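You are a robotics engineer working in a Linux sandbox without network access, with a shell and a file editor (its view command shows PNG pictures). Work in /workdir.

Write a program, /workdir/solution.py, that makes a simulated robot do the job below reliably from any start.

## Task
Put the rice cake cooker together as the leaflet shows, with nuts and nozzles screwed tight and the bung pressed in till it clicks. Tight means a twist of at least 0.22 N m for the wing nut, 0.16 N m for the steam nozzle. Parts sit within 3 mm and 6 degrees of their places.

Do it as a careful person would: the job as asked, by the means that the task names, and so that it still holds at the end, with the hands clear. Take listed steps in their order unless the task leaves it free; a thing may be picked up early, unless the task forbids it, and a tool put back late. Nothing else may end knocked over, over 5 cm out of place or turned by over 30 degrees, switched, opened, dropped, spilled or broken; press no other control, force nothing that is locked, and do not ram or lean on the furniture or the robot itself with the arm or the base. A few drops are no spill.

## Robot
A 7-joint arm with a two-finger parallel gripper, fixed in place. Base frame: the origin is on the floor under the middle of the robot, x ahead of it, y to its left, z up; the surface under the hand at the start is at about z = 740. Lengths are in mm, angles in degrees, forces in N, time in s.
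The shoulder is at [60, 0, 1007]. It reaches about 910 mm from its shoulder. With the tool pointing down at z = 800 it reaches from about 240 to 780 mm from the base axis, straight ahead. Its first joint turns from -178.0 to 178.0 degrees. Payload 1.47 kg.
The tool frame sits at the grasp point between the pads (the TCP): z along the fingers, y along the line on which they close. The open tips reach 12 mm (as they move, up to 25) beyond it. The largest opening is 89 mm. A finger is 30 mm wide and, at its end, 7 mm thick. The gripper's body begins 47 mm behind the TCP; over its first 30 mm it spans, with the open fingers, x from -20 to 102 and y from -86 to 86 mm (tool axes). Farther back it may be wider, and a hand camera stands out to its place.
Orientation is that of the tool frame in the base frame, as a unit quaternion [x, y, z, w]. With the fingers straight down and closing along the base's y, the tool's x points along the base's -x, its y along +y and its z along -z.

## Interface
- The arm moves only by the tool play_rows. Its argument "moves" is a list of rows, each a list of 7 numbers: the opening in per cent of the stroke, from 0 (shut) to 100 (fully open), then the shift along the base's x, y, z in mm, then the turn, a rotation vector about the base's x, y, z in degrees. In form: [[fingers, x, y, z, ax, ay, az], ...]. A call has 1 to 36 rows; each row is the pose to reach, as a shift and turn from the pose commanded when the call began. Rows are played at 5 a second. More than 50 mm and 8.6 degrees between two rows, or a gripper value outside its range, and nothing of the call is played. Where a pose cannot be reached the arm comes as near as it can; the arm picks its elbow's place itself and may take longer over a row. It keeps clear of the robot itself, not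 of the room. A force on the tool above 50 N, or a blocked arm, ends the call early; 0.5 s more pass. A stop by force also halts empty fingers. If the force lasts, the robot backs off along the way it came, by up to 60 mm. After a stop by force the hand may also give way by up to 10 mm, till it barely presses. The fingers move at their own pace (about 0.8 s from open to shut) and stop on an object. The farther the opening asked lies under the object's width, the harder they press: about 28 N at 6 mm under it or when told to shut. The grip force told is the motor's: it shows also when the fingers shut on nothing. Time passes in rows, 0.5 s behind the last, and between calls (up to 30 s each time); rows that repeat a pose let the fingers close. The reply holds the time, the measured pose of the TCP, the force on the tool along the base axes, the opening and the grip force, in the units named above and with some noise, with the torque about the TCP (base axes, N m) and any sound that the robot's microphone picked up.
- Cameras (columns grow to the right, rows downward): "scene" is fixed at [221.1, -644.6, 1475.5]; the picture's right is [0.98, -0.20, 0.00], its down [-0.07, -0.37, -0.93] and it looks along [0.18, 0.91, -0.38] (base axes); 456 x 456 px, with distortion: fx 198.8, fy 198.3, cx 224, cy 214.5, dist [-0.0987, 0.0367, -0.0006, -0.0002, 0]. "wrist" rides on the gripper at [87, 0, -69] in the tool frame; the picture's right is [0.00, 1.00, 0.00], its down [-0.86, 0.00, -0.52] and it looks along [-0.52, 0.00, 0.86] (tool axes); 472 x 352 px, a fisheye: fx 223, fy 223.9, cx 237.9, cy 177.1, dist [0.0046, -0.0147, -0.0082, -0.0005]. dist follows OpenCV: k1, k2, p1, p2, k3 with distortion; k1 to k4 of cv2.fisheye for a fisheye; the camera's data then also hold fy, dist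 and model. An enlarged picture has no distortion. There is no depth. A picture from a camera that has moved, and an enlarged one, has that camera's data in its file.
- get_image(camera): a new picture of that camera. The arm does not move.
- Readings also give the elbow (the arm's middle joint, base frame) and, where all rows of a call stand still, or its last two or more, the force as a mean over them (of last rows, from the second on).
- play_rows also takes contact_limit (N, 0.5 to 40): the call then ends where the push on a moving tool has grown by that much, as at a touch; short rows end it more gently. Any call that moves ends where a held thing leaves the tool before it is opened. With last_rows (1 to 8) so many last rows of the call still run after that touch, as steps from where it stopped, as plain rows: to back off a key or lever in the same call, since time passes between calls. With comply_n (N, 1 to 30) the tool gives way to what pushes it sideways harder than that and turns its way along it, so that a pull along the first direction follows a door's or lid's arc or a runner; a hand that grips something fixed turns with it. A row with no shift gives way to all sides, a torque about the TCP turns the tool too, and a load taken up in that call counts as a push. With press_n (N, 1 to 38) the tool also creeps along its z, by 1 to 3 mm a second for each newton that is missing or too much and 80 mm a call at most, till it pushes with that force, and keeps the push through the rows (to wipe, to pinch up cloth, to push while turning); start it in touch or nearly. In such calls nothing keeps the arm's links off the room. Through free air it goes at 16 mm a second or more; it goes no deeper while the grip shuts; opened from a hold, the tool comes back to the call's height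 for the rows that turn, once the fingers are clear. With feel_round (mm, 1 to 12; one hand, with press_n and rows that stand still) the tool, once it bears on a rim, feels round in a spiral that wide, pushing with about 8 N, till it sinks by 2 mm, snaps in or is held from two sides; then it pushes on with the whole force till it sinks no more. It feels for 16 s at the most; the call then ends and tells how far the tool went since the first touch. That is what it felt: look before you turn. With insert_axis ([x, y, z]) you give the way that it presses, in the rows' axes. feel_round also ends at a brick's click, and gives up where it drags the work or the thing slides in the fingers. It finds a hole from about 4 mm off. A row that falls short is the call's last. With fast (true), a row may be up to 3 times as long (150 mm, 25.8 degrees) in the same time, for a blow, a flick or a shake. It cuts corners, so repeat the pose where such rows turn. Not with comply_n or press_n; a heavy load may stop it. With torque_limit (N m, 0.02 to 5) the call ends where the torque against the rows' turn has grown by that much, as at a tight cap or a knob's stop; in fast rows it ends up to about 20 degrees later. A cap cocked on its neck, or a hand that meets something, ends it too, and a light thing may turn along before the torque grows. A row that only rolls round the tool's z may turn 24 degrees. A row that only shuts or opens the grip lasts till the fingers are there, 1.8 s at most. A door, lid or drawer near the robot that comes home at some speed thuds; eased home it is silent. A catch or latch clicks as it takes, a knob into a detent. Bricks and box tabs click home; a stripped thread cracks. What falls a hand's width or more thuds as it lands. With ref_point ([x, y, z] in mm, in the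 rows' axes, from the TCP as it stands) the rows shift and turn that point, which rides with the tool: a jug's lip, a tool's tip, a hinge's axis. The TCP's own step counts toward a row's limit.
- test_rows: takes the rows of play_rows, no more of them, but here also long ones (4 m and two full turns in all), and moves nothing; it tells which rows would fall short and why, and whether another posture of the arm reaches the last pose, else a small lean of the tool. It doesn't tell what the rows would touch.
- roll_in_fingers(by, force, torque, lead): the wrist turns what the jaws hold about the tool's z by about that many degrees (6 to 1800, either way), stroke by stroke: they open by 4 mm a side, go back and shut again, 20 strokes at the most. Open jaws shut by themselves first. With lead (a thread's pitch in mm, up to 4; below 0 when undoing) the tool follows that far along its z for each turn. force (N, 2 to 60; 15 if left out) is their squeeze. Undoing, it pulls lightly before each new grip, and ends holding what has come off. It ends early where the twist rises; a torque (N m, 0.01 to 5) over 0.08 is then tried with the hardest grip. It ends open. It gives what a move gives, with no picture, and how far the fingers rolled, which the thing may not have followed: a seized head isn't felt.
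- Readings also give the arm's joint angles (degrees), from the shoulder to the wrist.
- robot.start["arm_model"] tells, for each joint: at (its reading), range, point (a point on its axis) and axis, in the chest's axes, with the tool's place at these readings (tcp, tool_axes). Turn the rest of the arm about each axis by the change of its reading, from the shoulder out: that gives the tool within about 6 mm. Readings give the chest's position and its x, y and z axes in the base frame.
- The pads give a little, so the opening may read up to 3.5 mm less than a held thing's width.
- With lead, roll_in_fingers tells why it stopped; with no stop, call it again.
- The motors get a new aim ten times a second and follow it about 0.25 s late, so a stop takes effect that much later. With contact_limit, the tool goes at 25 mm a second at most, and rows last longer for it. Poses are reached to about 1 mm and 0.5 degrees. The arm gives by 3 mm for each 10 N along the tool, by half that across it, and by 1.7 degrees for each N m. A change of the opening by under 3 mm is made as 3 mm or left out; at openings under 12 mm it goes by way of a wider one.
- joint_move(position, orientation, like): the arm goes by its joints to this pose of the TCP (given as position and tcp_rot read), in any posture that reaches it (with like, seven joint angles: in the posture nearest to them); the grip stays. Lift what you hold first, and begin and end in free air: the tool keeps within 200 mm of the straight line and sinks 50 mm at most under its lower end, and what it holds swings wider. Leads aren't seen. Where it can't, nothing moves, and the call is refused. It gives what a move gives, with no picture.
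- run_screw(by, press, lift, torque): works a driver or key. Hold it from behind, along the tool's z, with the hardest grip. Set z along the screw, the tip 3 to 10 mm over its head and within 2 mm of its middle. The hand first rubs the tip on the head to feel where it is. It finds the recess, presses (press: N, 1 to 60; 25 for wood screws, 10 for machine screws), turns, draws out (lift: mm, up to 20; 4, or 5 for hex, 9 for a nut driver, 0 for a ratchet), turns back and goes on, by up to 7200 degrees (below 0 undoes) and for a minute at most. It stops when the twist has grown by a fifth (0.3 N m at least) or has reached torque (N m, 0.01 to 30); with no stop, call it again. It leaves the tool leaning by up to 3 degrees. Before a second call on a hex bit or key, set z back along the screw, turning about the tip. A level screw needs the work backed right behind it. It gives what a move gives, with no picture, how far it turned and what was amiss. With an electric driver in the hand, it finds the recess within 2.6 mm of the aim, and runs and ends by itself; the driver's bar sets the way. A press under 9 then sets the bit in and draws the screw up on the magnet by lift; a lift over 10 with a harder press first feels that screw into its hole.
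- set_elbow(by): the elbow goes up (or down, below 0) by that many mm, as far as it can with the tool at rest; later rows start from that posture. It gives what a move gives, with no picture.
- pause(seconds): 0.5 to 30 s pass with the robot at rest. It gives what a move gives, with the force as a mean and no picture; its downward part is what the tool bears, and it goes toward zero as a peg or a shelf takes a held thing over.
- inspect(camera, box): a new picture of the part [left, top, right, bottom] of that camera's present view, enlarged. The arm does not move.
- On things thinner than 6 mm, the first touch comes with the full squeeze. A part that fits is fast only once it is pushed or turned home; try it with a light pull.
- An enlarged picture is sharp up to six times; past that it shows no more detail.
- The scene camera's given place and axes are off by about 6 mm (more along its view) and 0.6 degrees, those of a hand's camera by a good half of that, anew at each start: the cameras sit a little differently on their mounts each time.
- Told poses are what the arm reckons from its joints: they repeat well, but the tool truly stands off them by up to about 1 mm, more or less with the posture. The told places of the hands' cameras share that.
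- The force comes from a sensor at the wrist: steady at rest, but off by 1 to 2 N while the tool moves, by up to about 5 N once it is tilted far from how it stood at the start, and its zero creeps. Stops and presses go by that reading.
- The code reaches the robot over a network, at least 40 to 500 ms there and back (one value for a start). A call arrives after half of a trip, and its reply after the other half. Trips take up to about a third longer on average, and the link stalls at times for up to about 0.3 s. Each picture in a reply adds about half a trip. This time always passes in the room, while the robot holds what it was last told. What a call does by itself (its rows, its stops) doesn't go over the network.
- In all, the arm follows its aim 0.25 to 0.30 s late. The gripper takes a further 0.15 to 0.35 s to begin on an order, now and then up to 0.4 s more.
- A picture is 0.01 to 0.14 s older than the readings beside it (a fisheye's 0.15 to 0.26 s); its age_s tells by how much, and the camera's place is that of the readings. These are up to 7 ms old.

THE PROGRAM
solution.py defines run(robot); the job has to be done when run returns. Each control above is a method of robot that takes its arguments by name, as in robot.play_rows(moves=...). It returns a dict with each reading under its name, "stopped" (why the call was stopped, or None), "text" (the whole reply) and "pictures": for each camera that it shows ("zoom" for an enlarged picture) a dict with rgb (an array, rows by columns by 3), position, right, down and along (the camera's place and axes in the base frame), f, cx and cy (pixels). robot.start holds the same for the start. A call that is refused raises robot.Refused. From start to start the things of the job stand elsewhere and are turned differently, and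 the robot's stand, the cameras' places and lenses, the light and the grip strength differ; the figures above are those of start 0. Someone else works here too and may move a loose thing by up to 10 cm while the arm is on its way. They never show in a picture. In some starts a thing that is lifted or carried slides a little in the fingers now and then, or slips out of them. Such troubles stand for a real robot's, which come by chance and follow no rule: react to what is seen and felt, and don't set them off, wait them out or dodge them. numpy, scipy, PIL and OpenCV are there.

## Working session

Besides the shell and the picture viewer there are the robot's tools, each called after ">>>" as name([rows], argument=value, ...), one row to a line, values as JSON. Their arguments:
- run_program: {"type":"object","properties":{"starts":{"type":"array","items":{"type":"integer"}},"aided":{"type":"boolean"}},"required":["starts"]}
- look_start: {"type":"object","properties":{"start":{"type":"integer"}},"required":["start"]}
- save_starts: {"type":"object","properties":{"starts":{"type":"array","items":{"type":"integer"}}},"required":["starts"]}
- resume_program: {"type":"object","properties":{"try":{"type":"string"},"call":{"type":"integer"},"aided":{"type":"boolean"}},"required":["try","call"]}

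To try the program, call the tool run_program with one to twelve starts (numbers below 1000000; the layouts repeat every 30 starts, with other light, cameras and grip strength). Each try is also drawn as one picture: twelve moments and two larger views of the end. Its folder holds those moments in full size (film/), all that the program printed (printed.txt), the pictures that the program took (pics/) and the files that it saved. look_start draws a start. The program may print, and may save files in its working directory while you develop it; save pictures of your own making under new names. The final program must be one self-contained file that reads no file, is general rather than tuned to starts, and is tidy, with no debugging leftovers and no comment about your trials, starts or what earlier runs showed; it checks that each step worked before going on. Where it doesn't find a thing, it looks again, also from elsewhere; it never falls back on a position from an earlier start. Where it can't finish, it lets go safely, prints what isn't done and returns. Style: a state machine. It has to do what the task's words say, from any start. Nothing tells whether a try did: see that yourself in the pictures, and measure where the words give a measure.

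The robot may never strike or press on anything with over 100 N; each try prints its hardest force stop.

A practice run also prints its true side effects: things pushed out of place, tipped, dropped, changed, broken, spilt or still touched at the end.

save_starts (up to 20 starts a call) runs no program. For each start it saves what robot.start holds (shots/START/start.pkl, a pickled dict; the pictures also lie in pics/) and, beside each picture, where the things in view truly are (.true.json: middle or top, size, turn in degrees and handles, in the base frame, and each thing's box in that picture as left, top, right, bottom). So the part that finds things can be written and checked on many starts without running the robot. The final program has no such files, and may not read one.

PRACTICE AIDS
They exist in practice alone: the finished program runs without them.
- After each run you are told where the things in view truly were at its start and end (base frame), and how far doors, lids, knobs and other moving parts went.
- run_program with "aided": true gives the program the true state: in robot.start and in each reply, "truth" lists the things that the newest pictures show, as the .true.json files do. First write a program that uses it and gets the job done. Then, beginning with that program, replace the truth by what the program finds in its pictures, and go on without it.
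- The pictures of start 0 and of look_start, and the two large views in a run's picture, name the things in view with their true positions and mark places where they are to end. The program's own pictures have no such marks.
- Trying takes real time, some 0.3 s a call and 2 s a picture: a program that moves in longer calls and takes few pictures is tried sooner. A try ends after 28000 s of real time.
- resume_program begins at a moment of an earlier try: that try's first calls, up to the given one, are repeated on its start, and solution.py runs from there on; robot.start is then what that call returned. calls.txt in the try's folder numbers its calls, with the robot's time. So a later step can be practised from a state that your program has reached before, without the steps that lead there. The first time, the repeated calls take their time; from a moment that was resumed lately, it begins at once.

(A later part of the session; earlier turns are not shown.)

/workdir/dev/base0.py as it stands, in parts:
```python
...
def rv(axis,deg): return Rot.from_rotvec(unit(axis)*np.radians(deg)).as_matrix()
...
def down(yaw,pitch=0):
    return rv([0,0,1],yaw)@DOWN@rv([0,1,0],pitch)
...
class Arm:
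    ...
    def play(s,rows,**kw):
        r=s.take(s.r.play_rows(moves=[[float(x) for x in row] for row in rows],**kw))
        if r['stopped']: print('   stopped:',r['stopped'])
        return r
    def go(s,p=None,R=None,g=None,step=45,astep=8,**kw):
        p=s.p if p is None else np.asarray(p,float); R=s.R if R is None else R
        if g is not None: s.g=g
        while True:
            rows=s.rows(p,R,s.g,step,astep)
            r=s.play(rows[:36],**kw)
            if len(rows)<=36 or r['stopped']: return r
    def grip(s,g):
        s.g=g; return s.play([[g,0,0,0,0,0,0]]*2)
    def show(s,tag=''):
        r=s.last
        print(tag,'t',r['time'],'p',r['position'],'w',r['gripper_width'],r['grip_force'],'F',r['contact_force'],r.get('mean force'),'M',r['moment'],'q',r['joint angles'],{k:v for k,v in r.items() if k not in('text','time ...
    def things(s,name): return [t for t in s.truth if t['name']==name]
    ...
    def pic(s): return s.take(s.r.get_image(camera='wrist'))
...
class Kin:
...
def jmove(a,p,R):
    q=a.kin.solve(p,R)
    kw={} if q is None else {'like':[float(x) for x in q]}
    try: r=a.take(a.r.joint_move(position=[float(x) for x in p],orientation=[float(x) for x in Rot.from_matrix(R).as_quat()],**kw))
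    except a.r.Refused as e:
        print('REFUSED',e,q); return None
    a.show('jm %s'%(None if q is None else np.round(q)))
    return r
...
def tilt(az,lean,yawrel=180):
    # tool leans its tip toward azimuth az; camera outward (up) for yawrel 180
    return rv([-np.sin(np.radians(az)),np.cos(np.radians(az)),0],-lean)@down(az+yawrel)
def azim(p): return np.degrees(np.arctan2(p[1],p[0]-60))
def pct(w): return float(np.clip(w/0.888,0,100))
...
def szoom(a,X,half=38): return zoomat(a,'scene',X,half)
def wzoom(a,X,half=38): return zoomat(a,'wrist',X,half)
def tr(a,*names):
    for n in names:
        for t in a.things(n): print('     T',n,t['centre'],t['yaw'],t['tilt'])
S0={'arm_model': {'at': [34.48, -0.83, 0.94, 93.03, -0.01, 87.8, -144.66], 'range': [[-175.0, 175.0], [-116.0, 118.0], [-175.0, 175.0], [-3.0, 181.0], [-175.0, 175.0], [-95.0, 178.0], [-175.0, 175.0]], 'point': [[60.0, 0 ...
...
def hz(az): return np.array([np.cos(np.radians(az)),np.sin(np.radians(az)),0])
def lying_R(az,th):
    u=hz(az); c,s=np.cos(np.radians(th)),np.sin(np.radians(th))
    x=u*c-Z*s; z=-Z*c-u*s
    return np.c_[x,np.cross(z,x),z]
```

```bash
cd /workdir && cat runs/022_start0/printed.txt | cut -c1-230
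```

```text
   stopped: stopped in row 1: the force on the tool changed by as much as was asked; the commanded pose now lies on the row's line, as far along as the tool got
touch 354.3 [567.2, 482.9, 896.3] 3.9 [-0.5, -0.4, 0.7] [0.02, -0.05, 0.0] 133.7 [([568.0, 482.0, 870.0], 134.0)] [([501.0, 407.0, 863.0], -41.0, 0)] None
turn 357.9 [567.4, 482.8, 895.8] 3.9 [0.1, -0.1, 0.4] [0.01, -0.02, 0.03] -46.2 [([568.0, 482.0, 869.0], -46.0)] [([501.0, 407.0, 863.0], -41.0, 0)] None
regrip 362.7 [567.6, 482.7, 895.9] 3.9 [-0.32, -0.3, 0.45] [0.01, -0.01, -0.01] 133.8 [([568.0, 482.0, 869.0], -46.0)] [([501.0, 407.0, 863.0], -41.0, 0)] None
turn 366.2 [566.9, 483.0, 894.8] 3.9 [0.4, 0.8, 0.9] [-0.02, 0.02, -0.01] -46.2 [([568.0, 482.0, 869.0], 134.0)] [([501.0, 407.0, 863.0], -41.0, 0)] None
regrip 371.0 [567.1, 482.7, 894.8] 3.9 [0.54, 0.36, 0.49] [0.04, 0.04, 0.0] 133.8 [([568.0, 482.0, 869.0], 134.0)] [([501.0, 407.0, 863.0], -41.0, 0)] None
turn 374.2 [567.0, 482.7, 894.3] 3.9 [0.2, 0.0, 0.2] [0.04, 0.04, 0.0] -46.2 [([568.0, 482.0, 868.0], -46.0)] [([501.0, 407.0, 863.0], -41.0, 0)] None
regrip 379.1 [567.3, 482.7, 894.0] 3.9 [-0.43, -0.58, 0.54] [0.04, 0.02, -0.01] 133.8 [([568.0, 482.0, 868.0], -46.0)] [([501.0, 407.0, 863.0], -41.0, 0)] None
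turn 382.9 [567.3, 483.0, 893.6] 3.9 [0.0, 0.0, 0.7] [0.03, -0.02, 0.01] -46.2 [([568.0, 482.0, 868.0], 134.0)] [([501.0, 407.0, 863.0], -41.0, 0)] None
regrip 387.6 [567.6, 482.6, 893.8] 3.9 [0.45, 0.17, 0.56] [0.03, -0.03, 0.01] 133.8 [([568.0, 482.0, 868.0], 134.0)] [([501.0, 407.0, 863.0], -41.0, 0)] None
turn 391.1 [567.2, 483.0, 893.1] 3.9 [0.0, 0.1, 0.5] [0.01, 0.03, 0.01] -46.4 [([568.0, 482.0, 867.0], -46.0)] [([501.0, 407.0, 863.0], -41.0, 0)] None
regrip 396.0 [567.0, 483.0, 892.9] 3.9 [0.1, -0.04, 0.54] [0.02, 0.0, 0.0] 134.0 [([568.0, 482.0, 867.0], -46.0)] [([501.0, 407.0, 863.0], -41.0, 0)] None
turn 399.1 [567.5, 482.4, 892.2] 3.9 [-0.4, -0.6, 0.5] [0.0, -0.02, 0.02] -46.3 [([568.0, 482.0, 866.0], 134.0)] [([501.0, 407.0, 863.0], -41.0, 0)] None
regrip 403.8 [567.3, 482.6, 892.4] 3.9 [0.1, -0.09, 0.51] [0.03, -0.02, 0.01] 133.8 [([568.0, 482.0, 866.0], 134.0)] [([501.0, 407.0, 863.0], -41.0, 0)] None
turn 406.8 [567.2, 482.7, 891.8] 3.9 [-0.2, 0.1, 0.6] [0.01, -0.02, -0.01] -46.4 [([568.0, 482.0, 866.0], -46.0)] [([501.0, 407.0, 863.0], -41.0, 0)] None
regrip 411.8 [567.3, 482.6, 892.1] 3.9 [0.07, -0.01, 0.54] [-0.01, 0.02, 0.0] 133.8 [([568.0, 482.0, 866.0], -46.0)] [([501.0, 407.0, 863.0], -41.0, 0)] None
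turn 414.6 [567.2, 482.6, 891.5] 3.9 [0.0, -0.2, 0.6] [0.0, -0.04, -0.01] -46.2 [([568.0, 482.0, 865.0], 134.0)] [([501.0, 407.0, 863.0], -41.0, 0)] None
regrip 419.4 [567.5, 482.3, 891.6] 3.9 [-0.05, -0.03, 0.56] [-0.01, 0.01, 0.01] 133.8 [([568.0, 482.0, 865.0], 134.0)] [([501.0, 407.0, 863.0], -41.0, 0)] None
turn 422.5 [567.0, 482.8, 891.0] 3.9 [0.1, 0.5, 0.8] [0.02, -0.01, 0.03] -46.3 [([568.0, 482.0, 864.0], -46.0)] [([501.0, 407.0, 863.0], -41.0, 0)] None
regrip 427.5 [567.5, 482.4, 891.0] 3.9 [-0.08, 0.23, 0.56] [-0.01, -0.04, 0.01] 133.8 [([568.0, 482.0, 864.0], -46.0)] [([501.0, 407.0, 863.0], -41.0, 0)] None
turn 430.2 [567.1, 482.7, 890.4] 3.9 [0.2, 0.2, 0.6] [0.01, -0.01, 0.02] -46.3 [([568.0, 482.0, 864.0], 134.0)] [([501.0, 407.0, 863.0], -41.0, 0)] None
regrip 435.0 [567.4, 482.4, 890.1] 3.9 [0.01, -0.14, 0.41] [0.01, 0.02, -0.01] 133.8 [([568.0, 482.0, 864.0], 134.0)] [([501.0, 407.0, 863.0], -41.0, 0)] None
   stopped: stopped in row 7: the torque grew by the amount asked; the commanded pose is now the measured one
turn 438.0 [567.3, 482.6, 889.9] 3.9 [-0.2, -0.1, 0.4] [0.0, -0.04, -0.05] 23.8 [([568.0, 482.0, 863.0], 24.0)] [([501.0, 407.0, 863.0], -41.0, 0)] None
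slow 439.1 [567.3, 482.6, 889.9] 3.9 [-0.3, -0.3, 0.7] [0.04, 0.0, 0.09] 21.2 [([568.0, 482.0, 863.0], 21.0)] [([501.0, 407.0, 863.0], -41.0, 0)] None
slow 440.2 [567.3, 482.6, 889.8] 3.9 [-0.3, 0.0, 0.7] [0.01, -0.01, 0.07] 17.9 [([568.0, 482.0, 863.0], 18.0)] [([501.0, 407.0, 863.0], -41.0, 0)] None
slow 441.3 [567.3, 482.6, 889.8] 3.9 [0.2, 0.1, 0.5] [0.0, 0.0, 0.08] 15.1 [([568.0, 482.0, 863.0], 15.0)] [([501.0, 407.0, 864.0], -41.0, 0)] None
slow 442.4 [567.3, 482.6, 889.8] 3.9 [0.0, -0.1, 0.6] [-0.01, -0.02, 0.06] 12.1 [([568.0, 482.0, 863.0], 12.0)] [([501.0, 407.0, 864.0], -41.0, 0)] None
slow 443.5 [567.4, 482.6, 889.8] 3.9 [0.4, 0.1, 0.6] [0.0, 0.01, 0.09] 9.1 [([568.0, 482.0, 863.0], 9.0)] [([501.0, 407.0, 864.0], -41.0, 0)] None
slow 444.6 [567.4, 482.6, 889.8] 3.9 [0.5, 0.2, 0.7] [0.01, 0.04, 0.1] 6.1 [([568.0, 482.0, 863.0], 6.0)] [([501.0, 407.0, 864.0], -41.0, 0)] None
slow 445.7 [567.4, 482.6, 889.8] 3.9 [0.4, -0.2, 0.6] [0.04, 0.02, 0.13] 3.1 [([568.0, 482.0, 863.0], 3.0)] [([501.0, 407.0, 864.0], -41.0, 0)] None
slow 446.8 [567.4, 482.6, 889.8] 3.9 [0.1, -0.2, 1.0] [0.0, -0.09, 0.15] 0.3 [([568.0, 482.0, 863.0], 0.0)] [([501.0, 407.0, 864.0], -41.0, 0)] None
slow 447.9 [567.4, 482.6, 889.8] 3.9 [0.2, 0.0, 0.8] [0.0, -0.03, 0.17] -2.6 [([568.0, 482.0, 863.0], -2.0)] [([501.0, 407.0, 864.0], -41.0, 0)] None
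slow 449.0 [567.4, 482.7, 889.8] 3.9 [0.2, -0.3, 0.9] [0.03, 0.01, 0.19] -5.5 [([568.0, 482.0, 863.0], -5.0)] [([501.0, 407.0, 864.0], -41.0, 0)] None
slow 450.1 [567.4, 482.7, 889.8] 4.5 [0.1, -0.1, 0.6] [0.02, 0.0, 0.27] -8.6 [([568.0, 482.0, 863.0], -8.0)] [([501.0, 407.0, 864.0], -41.0, 0)] None
slow 451.2 [567.5, 482.7, 889.8] 4.5 [0.4, 0.2, 0.6] [-0.02, 0.02, 0.39] -11.4 [([568.0, 482.0, 863.0], -11.0)] [([501.0, 407.0, 864.0], -41.0, 0)] None
```

```bash
cd /workdir
cat > dev/e19.py <<'E'
import time
def run(robot):
    a=Arm(robot); a.kin=Kin(S0); a.g=0
    def sh(tag): r=a.last; print(tag,r['time'],r['position'],r['gripper_width'],r.get('mean force') or r['contact_force'],r['moment'],round(np.degrees(np.arctan2(a.R[1,0],a.R[0,0])),1),[(t['centre'],t['yaw']) for t in a.things('wing nut') if np.hypot(*(a.p[:2]-t['centre'][:2]))<30],[(x['centre'],x['yaw'],x['tilt']) for x in a.things('cooker lid')],r.get('heard'))
    p1,R1=a.p.copy(),a.R.copy()
    o=pct(46)
    a.grip(pct(20)); a.go(a.p+[0,0,50])
    N=np.array([436.2,331.8,0]); R=down(87+180+0)
    jmove(a,N+[0,0,940],R); a.go(N+[0,0,891.5],R,contact_limit=3); a.grip(0); a.pic(); sh('grip')
    for k in range(4):
        r=a.play([[0,0,0,-.625*(i+1)/18,0,0,-10*(i+1)] for i in range(18)],torque_limit=.15); sh('turn')
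        if r['stopped']: break
        a.play([[o,0,0,0,0,0,0]]+[[o,0,0,0,0,0,22.5*(i+1)] for i in range(8)]+[[o,0,0,0,0,0,180]]+[[0,0,0,0,0,0,180]]); sh('regrip')
    for k in range(24):
        r=a.play([[0,0,0,0,0,0,-3]]); sh('slow')
        if abs(r['moment'][2])>.4: break
    a.pic(); szoom(a,a.p-[0,0,30],22)
    a.grip(pct(20)); a.go(a.p+[0,0,50]); jmove(a,p1+[0,0,40],R1); a.go(p1,R1,contact_limit=3); a.grip(0); a.pic(); sh('grip')
    for k in range(12):
        r=a.play([[0,0,0,0,0,0,-1.5]]); sh('slow')
E
cat dev/base0.py dev/e19.py > solution.py; tail -1 runs/022_start0/calls.txt
```

```text
246 452.1 s inspect
```

>>> resume_program(try="022_start0", call=246, aided=true)

```text
start 0: the program ran to its end; ended at 518 s after 41 calls; force stops 0; side effects: bumbong nut1 is still touched; picture: runs/023_start0/film.png
truly, at the start (base frame, mm): cooker drum middle [530.0, 440.0, 800.0], turned -41.0 degrees; splash plate middle [775.0, 261.0, 786.0], turned 54.0 degrees; sealing ring middle [655.0, 77.0, 744.0], turned 140.0 degrees; cooker lid middle [397.0, 722.0, 755.0], turned -58.0 degrees; bamboo tube middle [135.0, 515.0, 795.0], turned -98.0 degrees; bamboo tube middle [260.0, 526.0, 795.0], turned -170.0 degrees; bamboo tube middle [98.0, 600.0, 795.0], turned -29.0 degrees; wing nut middle [292.0, 427.0, 748.0], turned -16.0 degrees; wing nut middle [570.0, 175.0, 748.0], turned 125.0 degrees; steam nozzle middle [453.0, 283.0, 751.0], turned -125.0 degrees; steam nozzle middle [390.0, 335.0, 751.0], turned 158.0 degrees; steam nozzle middle [339.0, 382.0, 751.0], turned -58.0 degrees; filler bung middle [605.0, 265.0, 755.0], turned 169.0 degrees
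truly, at the end (base frame, mm): cooker drum middle [486.0, 425.0, 800.0], turned -55.0 degrees; sealing ring middle [489.0, 422.0, 844.0], turned -102.0 degrees; cooker lid middle [487.0, 422.0, 863.0], turned -55.0 degrees; bamboo tube middle [135.0, 515.0, 795.0], turned -98.0 degrees; bamboo tube middle [260.0, 526.0, 795.0], turned -170.0 degrees; wing nut middle [406.0, 365.0, 863.0], turned 79.0 degrees; wing nut middle [570.0, 480.0, 863.0], turned -28.0 degrees; steam nozzle middle [451.0, 285.0, 751.0], turned -176.0 degrees; steam nozzle middle [390.0, 335.0, 751.0], turned 158.0 degrees; steam nozzle middle [688.0, 59.0, 760.0], turned -176.0 degrees; filler bung middle [605.0, 265.0, 755.0], turned 169.0 degrees; cooker leaflet middle [915.0, 468.0, 873.0], turned -44.0 degrees
, -41.0, 0)] None
slow 491.6 [435.9, 332.2, 889.9] 4.5 [0.1, -0.1, 0.2] [0.06, 0.03, 0.38] -85.4 [([437.0, 332.0, 863.0], 95.0)] [([501.0, 406.0, 863.0], -41.0, 0)] None
slow 492.7 [436.0, 332.2, 889.9] 4.5 [-2.2, 0.2, 1.2] [-0.03, 0.06, 0.46] -88.1 [([437.0, 332.0, 863.0], 93.0)] [([501.0, 406.0, 863.0], -41.0, 0)] None
jm [44. 60. -0. 31.  0. 89. 55.] t 499.5 p [568.0, 482.5, 930.2] w 20.1 0.0 F [-0.2, -0.2, 0.6] None M [0.02, -0.04, 0.01] q [43.0, 61.0, 1.8, 29.6, -1.4, 89.5, 55.5] {}
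grip 504.0 [566.5, 483.3, 889.3] 3.9 [-0.49, -0.89, 0.55] [0.06, 0.12, 0.08] -11.5 [([569.0, 482.0, 863.0], -11.0)] [([501.0, 407.0, 863.0], -41.0, 0)] None
slow 505.8 [566.9, 482.8, 889.5] 4.5 [1.4, -0.8, 0.7] [0.01, -0.05, 0.45] -12.6 [([569.0, 482.0, 863.0], -12.0)] [([501.0, 407.0, 863.0], -41.0, 0)] None
slow 506.8 [567.8, 482.3, 889.4] 4.5 [1.7, -2.8, 0.3] [-0.04, 0.15, 0.46] -14.1 [([570.0, 481.0, 863.0], -14.0)] [([500.0, 408.0, 863.0], -43.0, 0)] None
slow 508.0 [567.8, 481.8, 889.5] 4.5 [1.0, -4.1, 1.3] [-0.05, 0.08, 0.54] -15.6 [([570.0, 481.0, 863.0], -15.0)] [([499.0, 408.0, 863.0], -44.0, 0)] None
slow 509.1 [568.2, 481.2, 889.3] 4.5 [2.0, -4.0, 0.3] [-0.04, -0.04, 0.51] -17.0 [([570.0, 480.0, 863.0], -16.0)] [([498.0, 409.0, 863.0], -45.0, 0)] None
slow 510.2 [568.3, 480.9, 889.3] 4.5 [1.8, -4.2, 0.6] [-0.05, -0.04, 0.59] -18.6 [([570.0, 480.0, 863.0], -18.0)] [([497.0, 410.0, 863.0], -46.0, 0)] None
slow 511.2 [568.5, 480.6, 889.5] 4.5 [2.0, -4.4, 0.6] [-0.06, 0.04, 0.53] -20.1 [([570.0, 479.0, 863.0], -19.0)] [([496.0, 411.0, 863.0], -47.0, 0)] None
slow 512.4 [567.6, 481.7, 889.4] 4.5 [1.5, -2.8, 0.8] [-0.03, -0.04, 0.33] -21.7 [([570.0, 480.0, 863.0], -21.0)] [([493.0, 415.0, 863.0], -49.0, 0)] None
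slow 513.5 [567.8, 481.7, 889.4] 4.5 [0.3, -4.6, 1.2] [-0.11, -0.01, 0.49] -23.1 [([570.0, 480.0, 863.0], -22.0)] [([492.0, 416.0, 863.0], -50.0, 0)] None
slow 514.5 [568.3, 481.6, 889.4] 4.5 [0.8, -4.7, 0.6] [0.02, 0.1, 0.5] -24.6 [([570.0, 480.0, 863.0], -24.0)] [([491.0, 417.0, 863.0], -51.0, 0)] None
slow 515.6 [567.4, 482.7, 889.5] 4.5 [1.6, -2.1, 0.3] [-0.1, -0.16, 0.32] -26.2 [([569.0, 481.0, 863.0], -26.0)] [([488.0, 421.0, 863.0], -53.0, 0)] None
slow 516.7 [567.5, 482.0, 889.6] 4.5 [1.5, -2.8, 0.5] [-0.02, 0.05, 0.47] -27.4 [([570.0, 481.0, 863.0], -27.0)] [([488.0, 421.0, 863.0], -54.0, 0)] None
slow 518.0 [567.7, 481.1, 889.3] 4.5 [-0.1, -4.6, 0.7] [-0.02, 0.07, 0.54] -29.1 [([570.0, 480.0, 863.0], -28.0)] [([487.0, 422.0, 863.0], -55.0, 0)] None
```

```bash
cd /workdir && cat runs/023_start0/printed.txt | cut -c1-230
```

```text
jm [ 41.   7.   0. 113.  -0.  60. -46.] t 458.4 p [435.8, 332.2, 940.5] w 20.1 0.1 F [0.1, 0.0, 0.6] None M [0.0, 0.01, -0.01] q [41.9, 7.4, -0.5, 112.5, 0.2, 60.0, -45.8] {}
grip 463.4 [436.0, 331.6, 890.8] 3.9 [-0.91, -0.4, 0.63] [0.01, 0.01, 0.02] 87.0 [([436.0, 332.0, 865.0], 87.0)] [([501.0, 407.0, 864.0], -41.0, 0)] None
turn 468.4 [436.8, 332.3, 890.2] 3.9 [0.3, 2.8, 0.6] [-0.04, 0.04, 0.05] -93.4 [([437.0, 331.0, 864.0], -93.0)] [([502.0, 406.0, 863.0], -41.0, 0)] None
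regrip 473.0 [436.9, 331.4, 890.4] 3.9 [-0.04, -0.35, 0.48] [0.0, -0.02, -0.03] 87.1 [([437.0, 331.0, 864.0], -93.0)] [([501.0, 406.0, 863.0], -41.0, 0)] None
   stopped: stopped in row 15: the torque grew by the amount asked; the commanded pose is now the measured one
turn 479.4 [436.7, 331.8, 890.0] 3.9 [-0.1, -0.1, 0.5] [0.18, 0.13, -0.1] -53.1 [([437.0, 331.0, 864.0], 127.0)] [([501.0, 406.0, 863.0], -41.0, 0)] None
slow 480.5 [436.7, 331.8, 890.0] 3.9 [0.1, 0.2, 0.5] [-0.08, -0.04, 0.19] -55.7 [([437.0, 331.0, 864.0], 124.0)] [([501.0, 406.0, 863.0], -41.0, 0)] None
slow 481.6 [436.7, 331.8, 890.0] 3.9 [0.2, -0.5, 0.4] [0.14, 0.05, 0.13] -58.6 [([437.0, 331.0, 864.0], 122.0)] [([501.0, 406.0, 863.0], -41.0, 0)] None
slow 482.7 [436.7, 331.8, 889.9] 3.9 [-0.2, 0.0, 0.4] [0.04, -0.02, 0.22] -61.7 [([437.0, 331.0, 863.0], 118.0)] [([501.0, 406.0, 863.0], -41.0, 0)] None
slow 483.9 [436.6, 331.8, 889.9] 3.9 [-0.2, 0.1, 0.4] [-0.14, -0.09, 0.2] -64.6 [([437.0, 331.0, 863.0], 116.0)] [([501.0, 406.0, 863.0], -41.0, 0)] None
slow 485.0 [436.6, 331.9, 889.9] 3.9 [0.1, -0.1, 0.3] [-0.16, -0.07, 0.16] -67.6 [([437.0, 331.0, 863.0], 113.0)] [([501.0, 406.0, 863.0], -41.0, 0)] None
slow 486.1 [436.6, 331.9, 889.9] 3.9 [0.2, -0.6, 0.4] [-0.05, -0.03, 0.12] -70.4 [([437.0, 331.0, 863.0], 110.0)] [([501.0, 406.0, 863.0], -41.0, 0)] None
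slow 487.2 [436.6, 331.9, 889.9] 3.9 [0.0, -0.4, 0.1] [-0.04, -0.04, 0.17] -73.2 [([437.0, 331.0, 863.0], 107.0)] [([501.0, 406.0, 863.0], -41.0, 0)] None
slow 488.3 [436.2, 331.9, 889.9] 3.9 [0.2, -0.4, 0.6] [-0.06, -0.02, 0.24] -76.4 [([437.0, 331.0, 863.0], 104.0)] [([501.0, 406.0, 863.0], -41.0, 0)] None
slow 489.4 [436.2, 331.9, 889.9] 4.5 [0.4, -0.5, 0.4] [0.13, 0.01, 0.31] -79.1 [([437.0, 331.0, 863.0], 101.0)] [([501.0, 406.0, 863.0], -41.0, 0)] None
slow 490.5 [436.1, 332.0, 889.9] 4.5 [0.1, -0.3, 0.4] [0.1, 0.0, 0.3] -82.1 [([437.0, 331.0, 863.0], 98.0)] [([501.0, 406.0, 863.0], -41.0, 0)] None
slow 491.6 [435.9, 332.2, 889.9] 4.5 [0.1, -0.1, 0.2] [0.06, 0.03, 0.38] -85.4 [([437.0, 332.0, 863.0], 95.0)] [([501.0, 406.0, 863.0], -41.0, 0)] None
slow 492.7 [436.0, 332.2, 889.9] 4.5 [-2.2, 0.2, 1.2] [-0.03, 0.06, 0.46] -88.1 [([437.0, 332.0, 863.0], 93.0)] [([501.0, 406.0, 863.0], -41.0, 0)] None
jm [44. 60. -0. 31.  0. 89. 55.] t 499.5 p [568.0, 482.5, 930.2] w 20.1 0.0 F [-0.2, -0.2, 0.6] None M [0.02, -0.04, 0.01] q [43.0, 61.0, 1.8, 29.6, -1.4, 89.5, 55.5] {}
grip 504.0 [566.5, 483.3, 889.3] 3.9 [-0.49, -0.89, 0.55] [0.06, 0.12, 0.08] -11.5 [([569.0, 482.0, 863.0], -11.0)] [([501.0, 407.0, 863.0], -41.0, 0)] None
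slow 505.8 [566.9, 482.8, 889.5] 4.5 [1.4, -0.8, 0.7] [0.01, -0.05, 0.45] -12.6 [([569.0, 482.0, 863.0], -12.0)] [([501.0, 407.0, 863.0], -41.0, 0)] None
slow 506.8 [567.8, 482.3, 889.4] 4.5 [1.7, -2.8, 0.3] [-0.04, 0.15, 0.46] -14.1 [([570.0, 481.0, 863.0], -14.0)] [([500.0, 408.0, 863.0], -43.0, 0)] None
slow 508.0 [567.8, 481.8, 889.5] 4.5 [1.0, -4.1, 1.3] [-0.05, 0.08, 0.54] -15.6 [([570.0, 481.0, 863.0], -15.0)] [([499.0, 408.0, 863.0], -44.0, 0)] None
slow 509.1 [568.2, 481.2, 889.3] 4.5 [2.0, -4.0, 0.3] [-0.04, -0.04, 0.51] -17.0 [([570.0, 480.0, 863.0], -16.0)] [([498.0, 409.0, 863.0], -45.0, 0)] None
slow 510.2 [568.3, 480.9, 889.3] 4.5 [1.8, -4.2, 0.6] [-0.05, -0.04, 0.59] -18.6 [([570.0, 480.0, 863.0], -18.0)] [([497.0, 410.0, 863.0], -46.0, 0)] None
slow 511.2 [568.5, 480.6, 889.5] 4.5 [2.0, -4.4, 0.6] [-0.06, 0.04, 0.53] -20.1 [([570.0, 479.0, 863.0], -19.0)] [([496.0, 411.0, 863.0], -47.0, 0)] None
slow 512.4 [567.6, 481.7, 889.4] 4.5 [1.5, -2.8, 0.8] [-0.03, -0.04, 0.33] -21.7 [([570.0, 480.0, 863.0], -21.0)] [([493.0, 415.0, 863.0], -49.0, 0)] None
slow 513.5 [567.8, 481.7, 889.4] 4.5 [0.3, -4.6, 1.2] [-0.11, -0.01, 0.49] -23.1 [([570.0, 480.0, 863.0], -22.0)] [([492.0, 416.0, 863.0], -50.0, 0)] None
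slow 514.5 [568.3, 481.6, 889.4] 4.5 [0.8, -4.7, 0.6] [0.02, 0.1, 0.5] -24.6 [([570.0, 480.0, 863.0], -24.0)] [([491.0, 417.0, 863.0], -51.0, 0)] None
slow 515.6 [567.4, 482.7, 889.5] 4.5 [1.6, -2.1, 0.3] [-0.1, -0.16, 0.32] -26.2 [([569.0, 481.0, 863.0], -26.0)] [([488.0, 421.0, 863.0], -53.0, 0)] None
slow 516.7 [567.5, 482.0, 889.6] 4.5 [1.5, -2.8, 0.5] [-0.02, 0.05, 0.47] -27.4 [([570.0, 481.0, 863.0], -27.0)] [([488.0, 421.0, 863.0], -54.0, 0)] None
slow 518.0 [567.7, 481.1, 889.3] 4.5 [-0.1, -4.6, 0.7] [-0.02, 0.07, 0.54] -29.1 [([570.0, 480.0, 863.0], -28.0)] [([487.0, 422.0, 863.0], -55.0, 0)] None
```

```bash
cd /workdir
cat > dev/e20.py <<'E'
import time
def run(robot):
    a=Arm(robot); a.kin=Kin(S0); a.g=30
    def sh(tag): r=a.last; print(tag,r['time'],r['position'],r['gripper_width'],r.get('mean force') or r['contact_force'],r['moment'],round(np.degrees(np.arctan2(a.R[1,0],a.R[0,0])),1),[(t['centre'],t['yaw']) for t in a.things('wing nut') if np.hypot(*(a.p[:2]-t['centre'][:2]))<30],[(x['centre'],x['yaw'],x['tilt']) for x in a.things('cooker drum')],r.get('heard'))
    D=np.array([532.45,438.67,0]); Da=-41.14
    az=125-90; u=hz(az); G=np.array([570,175,748.5])+u*4.2
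    R=lying_R(az,17); g=np.array([2.5,0,24-5.0]); p=G-R@g
    a.grip(pct(56)); jmove(a,p+[0,0,200],R); a.go(p+[0,0,30]); a.go(p+[0,0,8]); a.go(p,contact_limit=3); a.show('at'); a.grip(0); a.show('grip')
    a.go(p+[0,0,200])
    S=np.array([700,80,757.]); R2=tilt(azim(S),62); p=S-R2@g
    jmove(a,p+[0,0,150],tilt(azim(S),20)); jmove(a,p+[0,0,120],R2); a.go(p+[0,0,15]); a.go(p-[0,0,4],contact_limit=3); a.show('set')
    a.grip(pct(56)); a.go(p+[0,0,120]); a.pic(); tr(a,'wing nut')
    t=[t for t in a.things('wing nut') if t['tilt']<10][0]
    N=np.array([*t['centre'][:2],0])
    R=down(t['yaw']+(0 if np.cos(np.radians(t['yaw']-azim(N)))<0 else 180))
    a.go(a.p+[0,0,60]); jmove(a,N+[0,0,920],tilt(azim(N),20)); jmove(a,N+[0,0,900],R); a.grip(pct(24)); a.go(N+[0,0,800],R); a.go(N+[0,0,777.5],R); a.grip(0); a.show('grip')
    a.go(N+[0,0,960]); tr(a,'wing nut'); a.pic()
    T=D+rv([0,0,1],Da)@[0,-100,0]; R=down(azim(T)+180+90)
    jmove(a,T+[0,0,930],R); a.go(T+[0,0,903],R); a.go(T+[0,0,903],R); wzoom(a,T+[0,0,862],40); tr(a,'wing nut','cooker drum'); a.show()
    a.go(a.p-[0,0,12],contact_limit=3); sh('touch')
    o=pct(46)
    for k in range(16):
        r=a.play([[0,0,0,-.625*(i+1)/9,0,0,-20*(i+1)] for i in range(9)],torque_limit=.1); sh('turn')
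        if r['stopped']: break
        a.play([[o,0,0,0,0,0,0]]+[[o,0,0,0,0,0,22.5*(i+1)] for i in range(8)]+[[o,0,0,0,0,0,180]]+[[0,0,0,0,0,0,180]])
    for k in range(24):
        r=a.play([[0,0,0,0,0,0,-3]]); sh('slow')
        if abs(r['moment'][2])>.32: break
    a.pic(); szoom(a,a.p-[0,0,30],22)
E
cat dev/base0.py dev/e20.py > solution.py; tail -3 runs/006_start0/calls.txt
```

```text
58 89.5 s play_rows
59 89.9 s get_image
60 90.4 s inspect
```

>>> resume_program(try="006_start0", call=60, aided=true)

```text
start 0: the program ran to its end; ended at 240 s after 59 calls; force stops 0; side effects: bumbong nut1 is still touched; picture: runs/024_start0/film.png
truly, at the start (base frame, mm): cooker drum middle [530.0, 440.0, 800.0], turned -41.0 degrees; splash plate middle [775.0, 261.0, 786.0], turned 54.0 degrees; sealing ring middle [655.0, 77.0, 744.0], turned 140.0 degrees; cooker lid middle [397.0, 722.0, 755.0], turned -58.0 degrees; bamboo tube middle [135.0, 515.0, 795.0], turned -98.0 degrees; bamboo tube middle [260.0, 526.0, 795.0], turned -170.0 degrees; bamboo tube middle [98.0, 600.0, 795.0], turned -29.0 degrees; wing nut middle [292.0, 427.0, 748.0], turned -16.0 degrees; wing nut middle [570.0, 175.0, 748.0], turned 125.0 degrees; steam nozzle middle [453.0, 283.0, 751.0], turned -125.0 degrees; steam nozzle middle [390.0, 335.0, 751.0], turned 158.0 degrees; steam nozzle middle [339.0, 382.0, 751.0], turned -58.0 degrees; filler bung middle [605.0, 265.0, 755.0], turned 169.0 degrees
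truly, at the end (base frame, mm): cooker drum middle [537.0, 434.0, 800.0], turned -47.0 degrees; splash plate middle [539.0, 432.0, 791.0], turned 70.0 degrees; sealing ring middle [540.0, 432.0, 844.0], turned -95.0 degrees; cooker lid middle [397.0, 722.0, 755.0], turned -58.0 degrees; bamboo tube middle [135.0, 515.0, 795.0], turned -98.0 degrees; bamboo tube middle [260.0, 526.0, 795.0], turned -170.0 degrees; bamboo tube middle [98.0, 600.0, 795.0], turned -29.0 degrees; wing nut middle [292.0, 427.0, 748.0], turned -16.0 degrees; wing nut middle [466.0, 364.0, 863.0], turned 25.0 degrees; steam nozzle middle [453.0, 283.0, 751.0], turned -125.0 degrees; steam nozzle middle [390.0, 335.0, 751.0], turned 158.0 degrees; steam nozzle middle [339.0, 382.0, 751.0], turned -58.0 degrees; filler bung middle [605.0, 265.0, 755.0], turned 169.0 degrees
] [0.0, 0.02, 0.01] -48.3 [([467.0, 363.0, 868.0], 132.0)] [([531.0, 440.0, 800.0], -41.0, 0)] None
turn 177.5 [465.9, 363.2, 893.8] 3.9 [-0.4, 0.3, -0.3] [-0.03, 0.0, 0.03] -48.2 [([467.0, 363.0, 867.0], -48.0)] [([531.0, 440.0, 800.0], -41.0, 0)] None
turn 185.6 [465.8, 363.3, 893.4] 3.9 [0.0, 0.0, -0.1] [0.0, 0.0, 0.03] -48.2 [([467.0, 363.0, 866.0], 132.0)] [([531.0, 440.0, 800.0], -41.0, 0)] None
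turn 193.6 [466.0, 363.1, 893.1] 3.9 [-0.4, -0.2, 0.2] [-0.03, -0.01, 0.03] -48.5 [([467.0, 363.0, 866.0], -49.0)] [([531.0, 440.0, 800.0], -41.0, 0)] None
turn 203.7 [466.0, 363.3, 892.1] 3.9 [0.5, 0.9, -2.1] [0.01, 0.01, -0.01] -48.2 [([467.0, 363.0, 865.0], 132.0)] [([531.0, 440.0, 800.0], -41.0, 0)] None
turn 213.5 [465.9, 363.2, 893.1] 3.9 [-0.1, 0.0, 2.7] [-0.03, 0.02, 0.03] -48.5 [([467.0, 363.0, 864.0], -49.0)] [([531.0, 440.0, 800.0], -41.0, 0)] None
turn 221.8 [465.6, 363.2, 891.9] 3.9 [0.0, -0.2, 0.0] [-0.01, 0.0, 0.02] -48.2 [([467.0, 363.0, 864.0], 132.0)] [([531.0, 440.0, 800.0], -41.0, 0)] None
   stopped: stopped in row 6: the torque grew by the amount asked; the commanded pose is now the measured one
turn 229.6 [466.7, 362.3, 891.7] 3.9 [0.8, -0.2, 0.0] [-0.05, -0.03, -0.18] 47.6 [([467.0, 362.0, 863.0], 47.0)] [([530.0, 440.0, 800.0], -41.0, 0)] None
slow 230.7 [465.3, 363.0, 891.6] 3.9 [-1.6, -0.7, 0.4] [0.0, -0.06, 0.19] 45.7 [([466.0, 363.0, 863.0], 46.0)] [([530.0, 440.0, 800.0], -41.0, 0)] None
slow 231.8 [465.4, 363.0, 891.6] 3.9 [-2.5, -0.5, 0.5] [0.03, 0.01, 0.22] 42.6 [([466.0, 363.0, 863.0], 43.0)] [([530.0, 440.0, 800.0], -41.0, 0)] None
slow 232.8 [465.4, 363.0, 891.6] 3.9 [-2.4, -0.8, 0.5] [0.02, 0.03, 0.26] 39.6 [([466.0, 363.0, 863.0], 40.0)] [([530.0, 440.0, 800.0], -41.0, 0)] None
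slow 234.0 [465.4, 363.0, 891.6] 3.9 [-2.4, -0.8, 0.5] [0.02, 0.03, 0.29] 36.8 [([466.0, 363.0, 863.0], 37.0)] [([530.0, 440.0, 800.0], -41.0, 0)] None
slow 235.1 [465.5, 363.1, 891.6] 3.9 [-2.6, -0.7, 0.5] [0.01, 0.0, 0.3] 33.7 [([466.0, 363.0, 863.0], 34.0)] [([530.0, 440.0, 800.0], -41.0, 0)] None
slow 236.2 [465.4, 363.1, 891.6] 4.5 [-3.3, -0.4, 0.3] [0.04, -0.03, 0.29] 30.9 [([466.0, 363.0, 863.0], 31.0)] [([530.0, 440.0, 800.0], -41.0, 0)] None
slow 237.3 [466.3, 362.9, 891.5] 4.5 [-0.3, 1.8, 0.0] [0.01, -0.01, 0.26] 27.5 [([467.0, 363.0, 863.0], 28.0)] [([535.0, 436.0, 800.0], -44.0, 0)] None
slow 238.4 [465.3, 364.2, 891.7] 4.5 [-1.2, 2.7, 0.1] [0.01, 0.03, 0.34] 24.8 [([466.0, 364.0, 863.0], 25.0)] [([537.0, 434.0, 800.0], -47.0, 0)] None
```

```bash
cd /workdir && cat runs/024_start0/printed.txt | cut -c1-230
```

```text
jm [ 21.  30.   0.  74.  -4.  92. -14.] t 96.9 p [575.8, 179.5, 966.8] w 56.4 0.0 F [0.3, -0.1, 0.3] None M [0.03, 0.05, -0.01] q [20.0, 30.0, 1.4, 74.5, -4.6, 92.0, -13.1] {}
at t 101.7 p [575.9, 178.5, 767.2] w 56.4 0.0 F [0.3, -0.1, 0.2] None M [0.02, 0.04, -0.01] q [19.5, 41.5, 1.5, 89.6, -5.5, 65.5, -11.0] {}
grip t 104.1 p [576.0, 178.5, 767.4] w 39.9 27.5 F [0.1, 0.0, 0.6] [0.17, 0.01, 0.37] M [0.01, 0.01, 0.0] q [19.5, 41.5, 1.5, 89.6, -5.5, 65.5, -11.0] {}
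jm [  7.  20.   0. 107.  -0.  33.   0.] t 108.4 p [682.2, 77.9, 914.0] w 39.9 27.3 F [-0.2, 0.1, -0.5] None M [-0.03, -0.03, 0.0] q [7.3, 20.3, -0.2, 106.6, 0.4, 33.1, -0.4] {}
jm [  7.  30.   0. 132.   0. -44.  -0.] t 111.0 p [682.1, 77.9, 883.0] w 39.9 27.7 F [-0.7, 0.2, 0.0] None M [-0.04, -0.01, -0.01] q [6.1, 30.3, 1.2, 131.6, 0.5, -43.9, -0.7] {}
   stopped: stopped in row 1: the force on the tool changed by as much as was asked; the commanded pose now lies on the row's line, as far along as the tool got
set t 114.4 p [682.8, 78.0, 764.6] w 39.9 27.4 F [-0.6, -0.1, 0.7] None M [-0.05, 0.0, 0.02] q [6.2, 51.9, 1.1, 122.4, 0.2, -56.3, -0.9] {'stopped in row 1': "the force on the tool changed by as much as was asked; the commanded po
     T wing nut [698.0, 79.0, 751.0] 96.0 0
jm [  7.  23.   0. 102.  -0.  35.   0.] t 121.9 p [697.9, 79.1, 919.9] w 56.4 0.0 F [-0.5, -0.1, 0.2] None M [0.0, -0.06, 0.01] q [6.7, 22.7, 0.3, 101.9, 0.0, 35.5, 0.0] {}
jm [  6.  38.   1.  75.  -1.  67. -89.] t 124.7 p [698.1, 79.2, 899.4] w 56.4 0.0 F [-0.1, 0.1, 0.0] None M [-0.02, -0.01, 0.0] q [5.7, 37.8, 2.1, 74.8, -1.7, 67.4, -87.9] {}
grip t 131.2 p [698.2, 79.2, 778.8] w 3.9 25.7 F [0.1, 0.3, 0.2] [-0.01, 0.16, 0.09] M [-0.04, 0.02, 0.01] q [5.3, 46.3, 2.5, 81.0, -2.5, 52.8, -87.8] {}
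     T wing nut [698.0, 79.0, 932.0] 96.0 0
jm [ 41.  16.   1. 103.  -0.  61. -90.] t 136.3 p [465.7, 363.1, 929.2] w 3.9 25.7 F [-0.1, 0.2, 0.5] None M [-0.01, -0.01, 0.0] q [39.4, 16.2, 2.7, 102.7, -0.9, 61.3, -89.4] {}
     T wing nut [466.0, 363.0, 875.0] 132.0 0
     T cooker drum [530.0, 440.0, 800.0] -41.0 0
 t 138.6 p [466.6, 363.2, 902.4] w 3.9 25.6 F [0.4, 0.2, -0.4] None M [-0.03, 0.06, 0.0] q [39.1, 17.9, 3.0, 104.9, -1.1, 57.4, -89.2] {}
   stopped: stopped in row 1: the force on the tool changed by as much as was asked; the commanded pose now lies on the row's line, as far along as the tool got
touch 140.5 [466.2, 363.0, 897.0] 3.9 [0.2, 0.4, 0.6] [-0.02, -0.01, 0.0] 131.7 [([466.0, 363.0, 870.0], 132.0)] [([530.0, 440.0, 800.0], -42.0, 0)] None
turn 144.4 [465.8, 363.6, 896.4] 3.9 [-2.4, 0.5, 0.2] [0.0, 0.03, 0.01] -48.2 [([467.0, 362.0, 869.0], -48.0)] [([531.0, 440.0, 800.0], -41.0, 0)] None
turn 151.9 [466.5, 362.5, 895.7] 3.9 [-1.2, -2.4, 0.9] [-0.02, 0.01, 0.03] -48.2 [([467.0, 363.0, 869.0], 132.0)] [([530.0, 440.0, 800.0], -41.0, 0)] None
turn 160.6 [466.4, 362.7, 894.9] 3.9 [-1.1, -2.5, 0.9] [-0.02, -0.01, 0.03] -48.3 [([467.0, 363.0, 868.0], -48.0)] [([530.0, 440.0, 800.0], -41.0, 0)] None
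turn 169.1 [466.3, 362.8, 894.7] 3.9 [-1.0, -2.4, 0.4] [0.0, 0.02, 0.01] -48.3 [([467.0, 363.0, 868.0], 132.0)] [([531.0, 440.0, 800.0], -41.0, 0)] None
turn 177.5 [465.9, 363.2, 893.8] 3.9 [-0.4, 0.3, -0.3] [-0.03, 0.0, 0.03] -48.2 [([467.0, 363.0, 867.0], -48.0)] [([531.0, 440.0, 800.0], -41.0, 0)] None
turn 185.6 [465.8, 363.3, 893.4] 3.9 [0.0, 0.0, -0.1] [0.0, 0.0, 0.03] -48.2 [([467.0, 363.0, 866.0], 132.0)] [([531.0, 440.0, 800.0], -41.0, 0)] None
turn 193.6 [466.0, 363.1, 893.1] 3.9 [-0.4, -0.2, 0.2] [-0.03, -0.01, 0.03] -48.5 [([467.0, 363.0, 866.0], -49.0)] [([531.0, 440.0, 800.0], -41.0, 0)] None
turn 203.7 [466.0, 363.3, 892.1] 3.9 [0.5, 0.9, -2.1] [0.01, 0.01, -0.01] -48.2 [([467.0, 363.0, 865.0], 132.0)] [([531.0, 440.0, 800.0], -41.0, 0)] None
turn 213.5 [465.9, 363.2, 893.1] 3.9 [-0.1, 0.0, 2.7] [-0.03, 0.02, 0.03] -48.5 [([467.0, 363.0, 864.0], -49.0)] [([531.0, 440.0, 800.0], -41.0, 0)] None
turn 221.8 [465.6, 363.2, 891.9] 3.9 [0.0, -0.2, 0.0] [-0.01, 0.0, 0.02] -48.2 [([467.0, 363.0, 864.0], 132.0)] [([531.0, 440.0, 800.0], -41.0, 0)] None
   stopped: stopped in row 6: the torque grew by the amount asked; the commanded pose is now the measured one
turn 229.6 [466.7, 362.3, 891.7] 3.9 [0.8, -0.2, 0.0] [-0.05, -0.03, -0.18] 47.6 [([467.0, 362.0, 863.0], 47.0)] [([530.0, 440.0, 800.0], -41.0, 0)] None
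slow 230.7 [465.3, 363.0, 891.6] 3.9 [-1.6, -0.7, 0.4] [0.0, -0.06, 0.19] 45.7 [([466.0, 363.0, 863.0], 46.0)] [([530.0, 440.0, 800.0], -41.0, 0)] None
slow 231.8 [465.4, 363.0, 891.6] 3.9 [-2.5, -0.5, 0.5] [0.03, 0.01, 0.22] 42.6 [([466.0, 363.0, 863.0], 43.0)] [([530.0, 440.0, 800.0], -41.0, 0)] None
slow 232.8 [465.4, 363.0, 891.6] 3.9 [-2.4, -0.8, 0.5] [0.02, 0.03, 0.26] 39.6 [([466.0, 363.0, 863.0], 40.0)] [([530.0, 440.0, 800.0], -41.0, 0)] None
slow 234.0 [465.4, 363.0, 891.6] 3.9 [-2.4, -0.8, 0.5] [0.02, 0.03, 0.29] 36.8 [([466.0, 363.0, 863.0], 37.0)] [([530.0, 440.0, 800.0], -41.0, 0)] None
slow 235.1 [465.5, 363.1, 891.6] 3.9 [-2.6, -0.7, 0.5] [0.01, 0.0, 0.3] 33.7 [([466.0, 363.0, 863.0], 34.0)] [([530.0, 440.0, 800.0], -41.0, 0)] None
slow 236.2 [465.4, 363.1, 891.6] 4.5 [-3.3, -0.4, 0.3] [0.04, -0.03, 0.29] 30.9 [([466.0, 363.0, 863.0], 31.0)] [([530.0, 440.0, 800.0], -41.0, 0)] None
slow 237.3 [466.3, 362.9, 891.5] 4.5 [-0.3, 1.8, 0.0] [0.01, -0.01, 0.26] 27.5 [([467.0, 363.0, 863.0], 28.0)] [([535.0, 436.0, 800.0], -44.0, 0)] None
slow 238.4 [465.3, 364.2, 891.7] 4.5 [-1.2, 2.7, 0.1] [0.01, 0.03, 0.34] 24.8 [([466.0, 364.0, 863.0], 25.0)] [([537.0, 434.0, 800.0], -47.0, 0)] None
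```

```bash
cd /workdir && cat > dev/e21.py <<'E'
import time
def run(robot):
    a=Arm(robot); a.kin=Kin(S0); a.g=30
    def sh(tag): r=a.last; print(tag,r['time'],r['position'],r['gripper_width'],r.get('mean force') or r['contact_force'],r['moment'],round(np.degrees(np.arctan2(a.R[1,0],a.R[0,0])),1),[(t['centre'],t['yaw']) for t in a.things('wing nut') if np.hypot(*(a.p[:2]-t['centre'][:2]))<30],[(x['centre'],x['yaw'],x['tilt']) for x in a.things('cooker lid')],r.get('heard'))
    D=np.array([532.45,438.67,0]); Da=-41.14
    a.grip(pct(40)); a.go(a.p+[0,0,100])
    az=125-90; u=hz(az); G=np.array([570,175,748.5])+u*4.2
    R=lying_R(az,17); g=np.array([2.5,0,24-5.0]); p=G-R@g
    a.grip(pct(56)); jmove(a,p+[0,0,200],R); a.go(p+[0,0,30]); a.go(p+[0,0,8]); a.go(p,contact_limit=3); a.show('at'); a.grip(0); a.show('grip')
    a.go(p+[0,0,200])
    S=np.array([700,80,757.]); R2=tilt(azim(S),62); p=S-R2@g
    jmove(a,p+[0,0,150],tilt(azim(S),20)); jmove(a,p+[0,0,120],R2); a.go(p+[0,0,15]); a.go(p-[0,0,4],contact_limit=3); a.show('set')
    a.grip(pct(56)); a.go(p+[0,0,120]); a.pic(); tr(a,'wing nut')
    t=[t for t in a.things('wing nut') if t['tilt']<10][0]
    N=np.array([*t['centre'][:2],0])
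    R=down(t['yaw']+(0 if np.cos(np.radians(t['yaw']-azim(N)))<0 else 180))
    a.go(a.p+[0,0,60]); jmove(a,N+[0,0,920],tilt(azim(N),20)); jmove(a,N+[0,0,900],R); a.grip(pct(24)); a.go(N+[0,0,800],R); a.go(N+[0,0,777.5],R); a.grip(0); a.show('grip')
    a.go(N+[0,0,960]); tr(a,'wing nut'); a.pic()
    T=D+rv([0,0,1],Da)@[0,-100,0]; R=down(azim(T)+180+90)
    jmove(a,T+[0,0,930],R); a.go(T+[0,0,903],R); a.go(T+[0,0,903],R); wzoom(a,T+[0,0,862],40); tr(a,'wing nut','cooker drum'); a.show()
    a.go(a.p-[0,0,12],contact_limit=3); sh('touch')
    o=pct(46)
    for k in range(10):
        r=a.play([[0,0,0,-.625*(i+1)/9,0,0,-20*(i+1)] for i in range(9)],torque_limit=.1); sh('turn')
        if r['stopped']: break
        a.play([[o,0,0,0,0,0,0]]+[[o,0,0,0,0,0,22.5*(i+1)] for i in range(8)]+[[o,0,0,0,0,0,180]]+[[0,0,0,0,0,0,180]])
    for k in range(34):
        r=a.play([[0,0,0,-.03,0,0,-8]]); sh('slow %d'%(1808+8*k))
        if abs(r['moment'][2])>.36: break
    a.pic(); szoom(a,a.p-[0,0,30],22)
E
cat dev/base0.py dev/e21.py > solution.py; tail -3 runs/007_start0/calls.txt; grep -n . runs/024_start0/calls.txt | sed -n 80,92p
```

```text
81 121.9 s play_rows
82 122.2 s get_image
83 122.8 s inspect
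80:80 129.2 s play_rows
81:81 131.2 s play_rows
82:82 133.9 s play_rows
83:83 134.4 s get_image
84:84 136.3 s joint_move
85:85 137.4 s play_rows
86:86 138.6 s play_rows
87:87 138.9 s inspect
88:88 140.5 s play_rows
89:89 144.4 s play_rows
90:90 149.2 s play_rows
91:91 151.9 s play_rows
92:92 157.1 s play_rows
```

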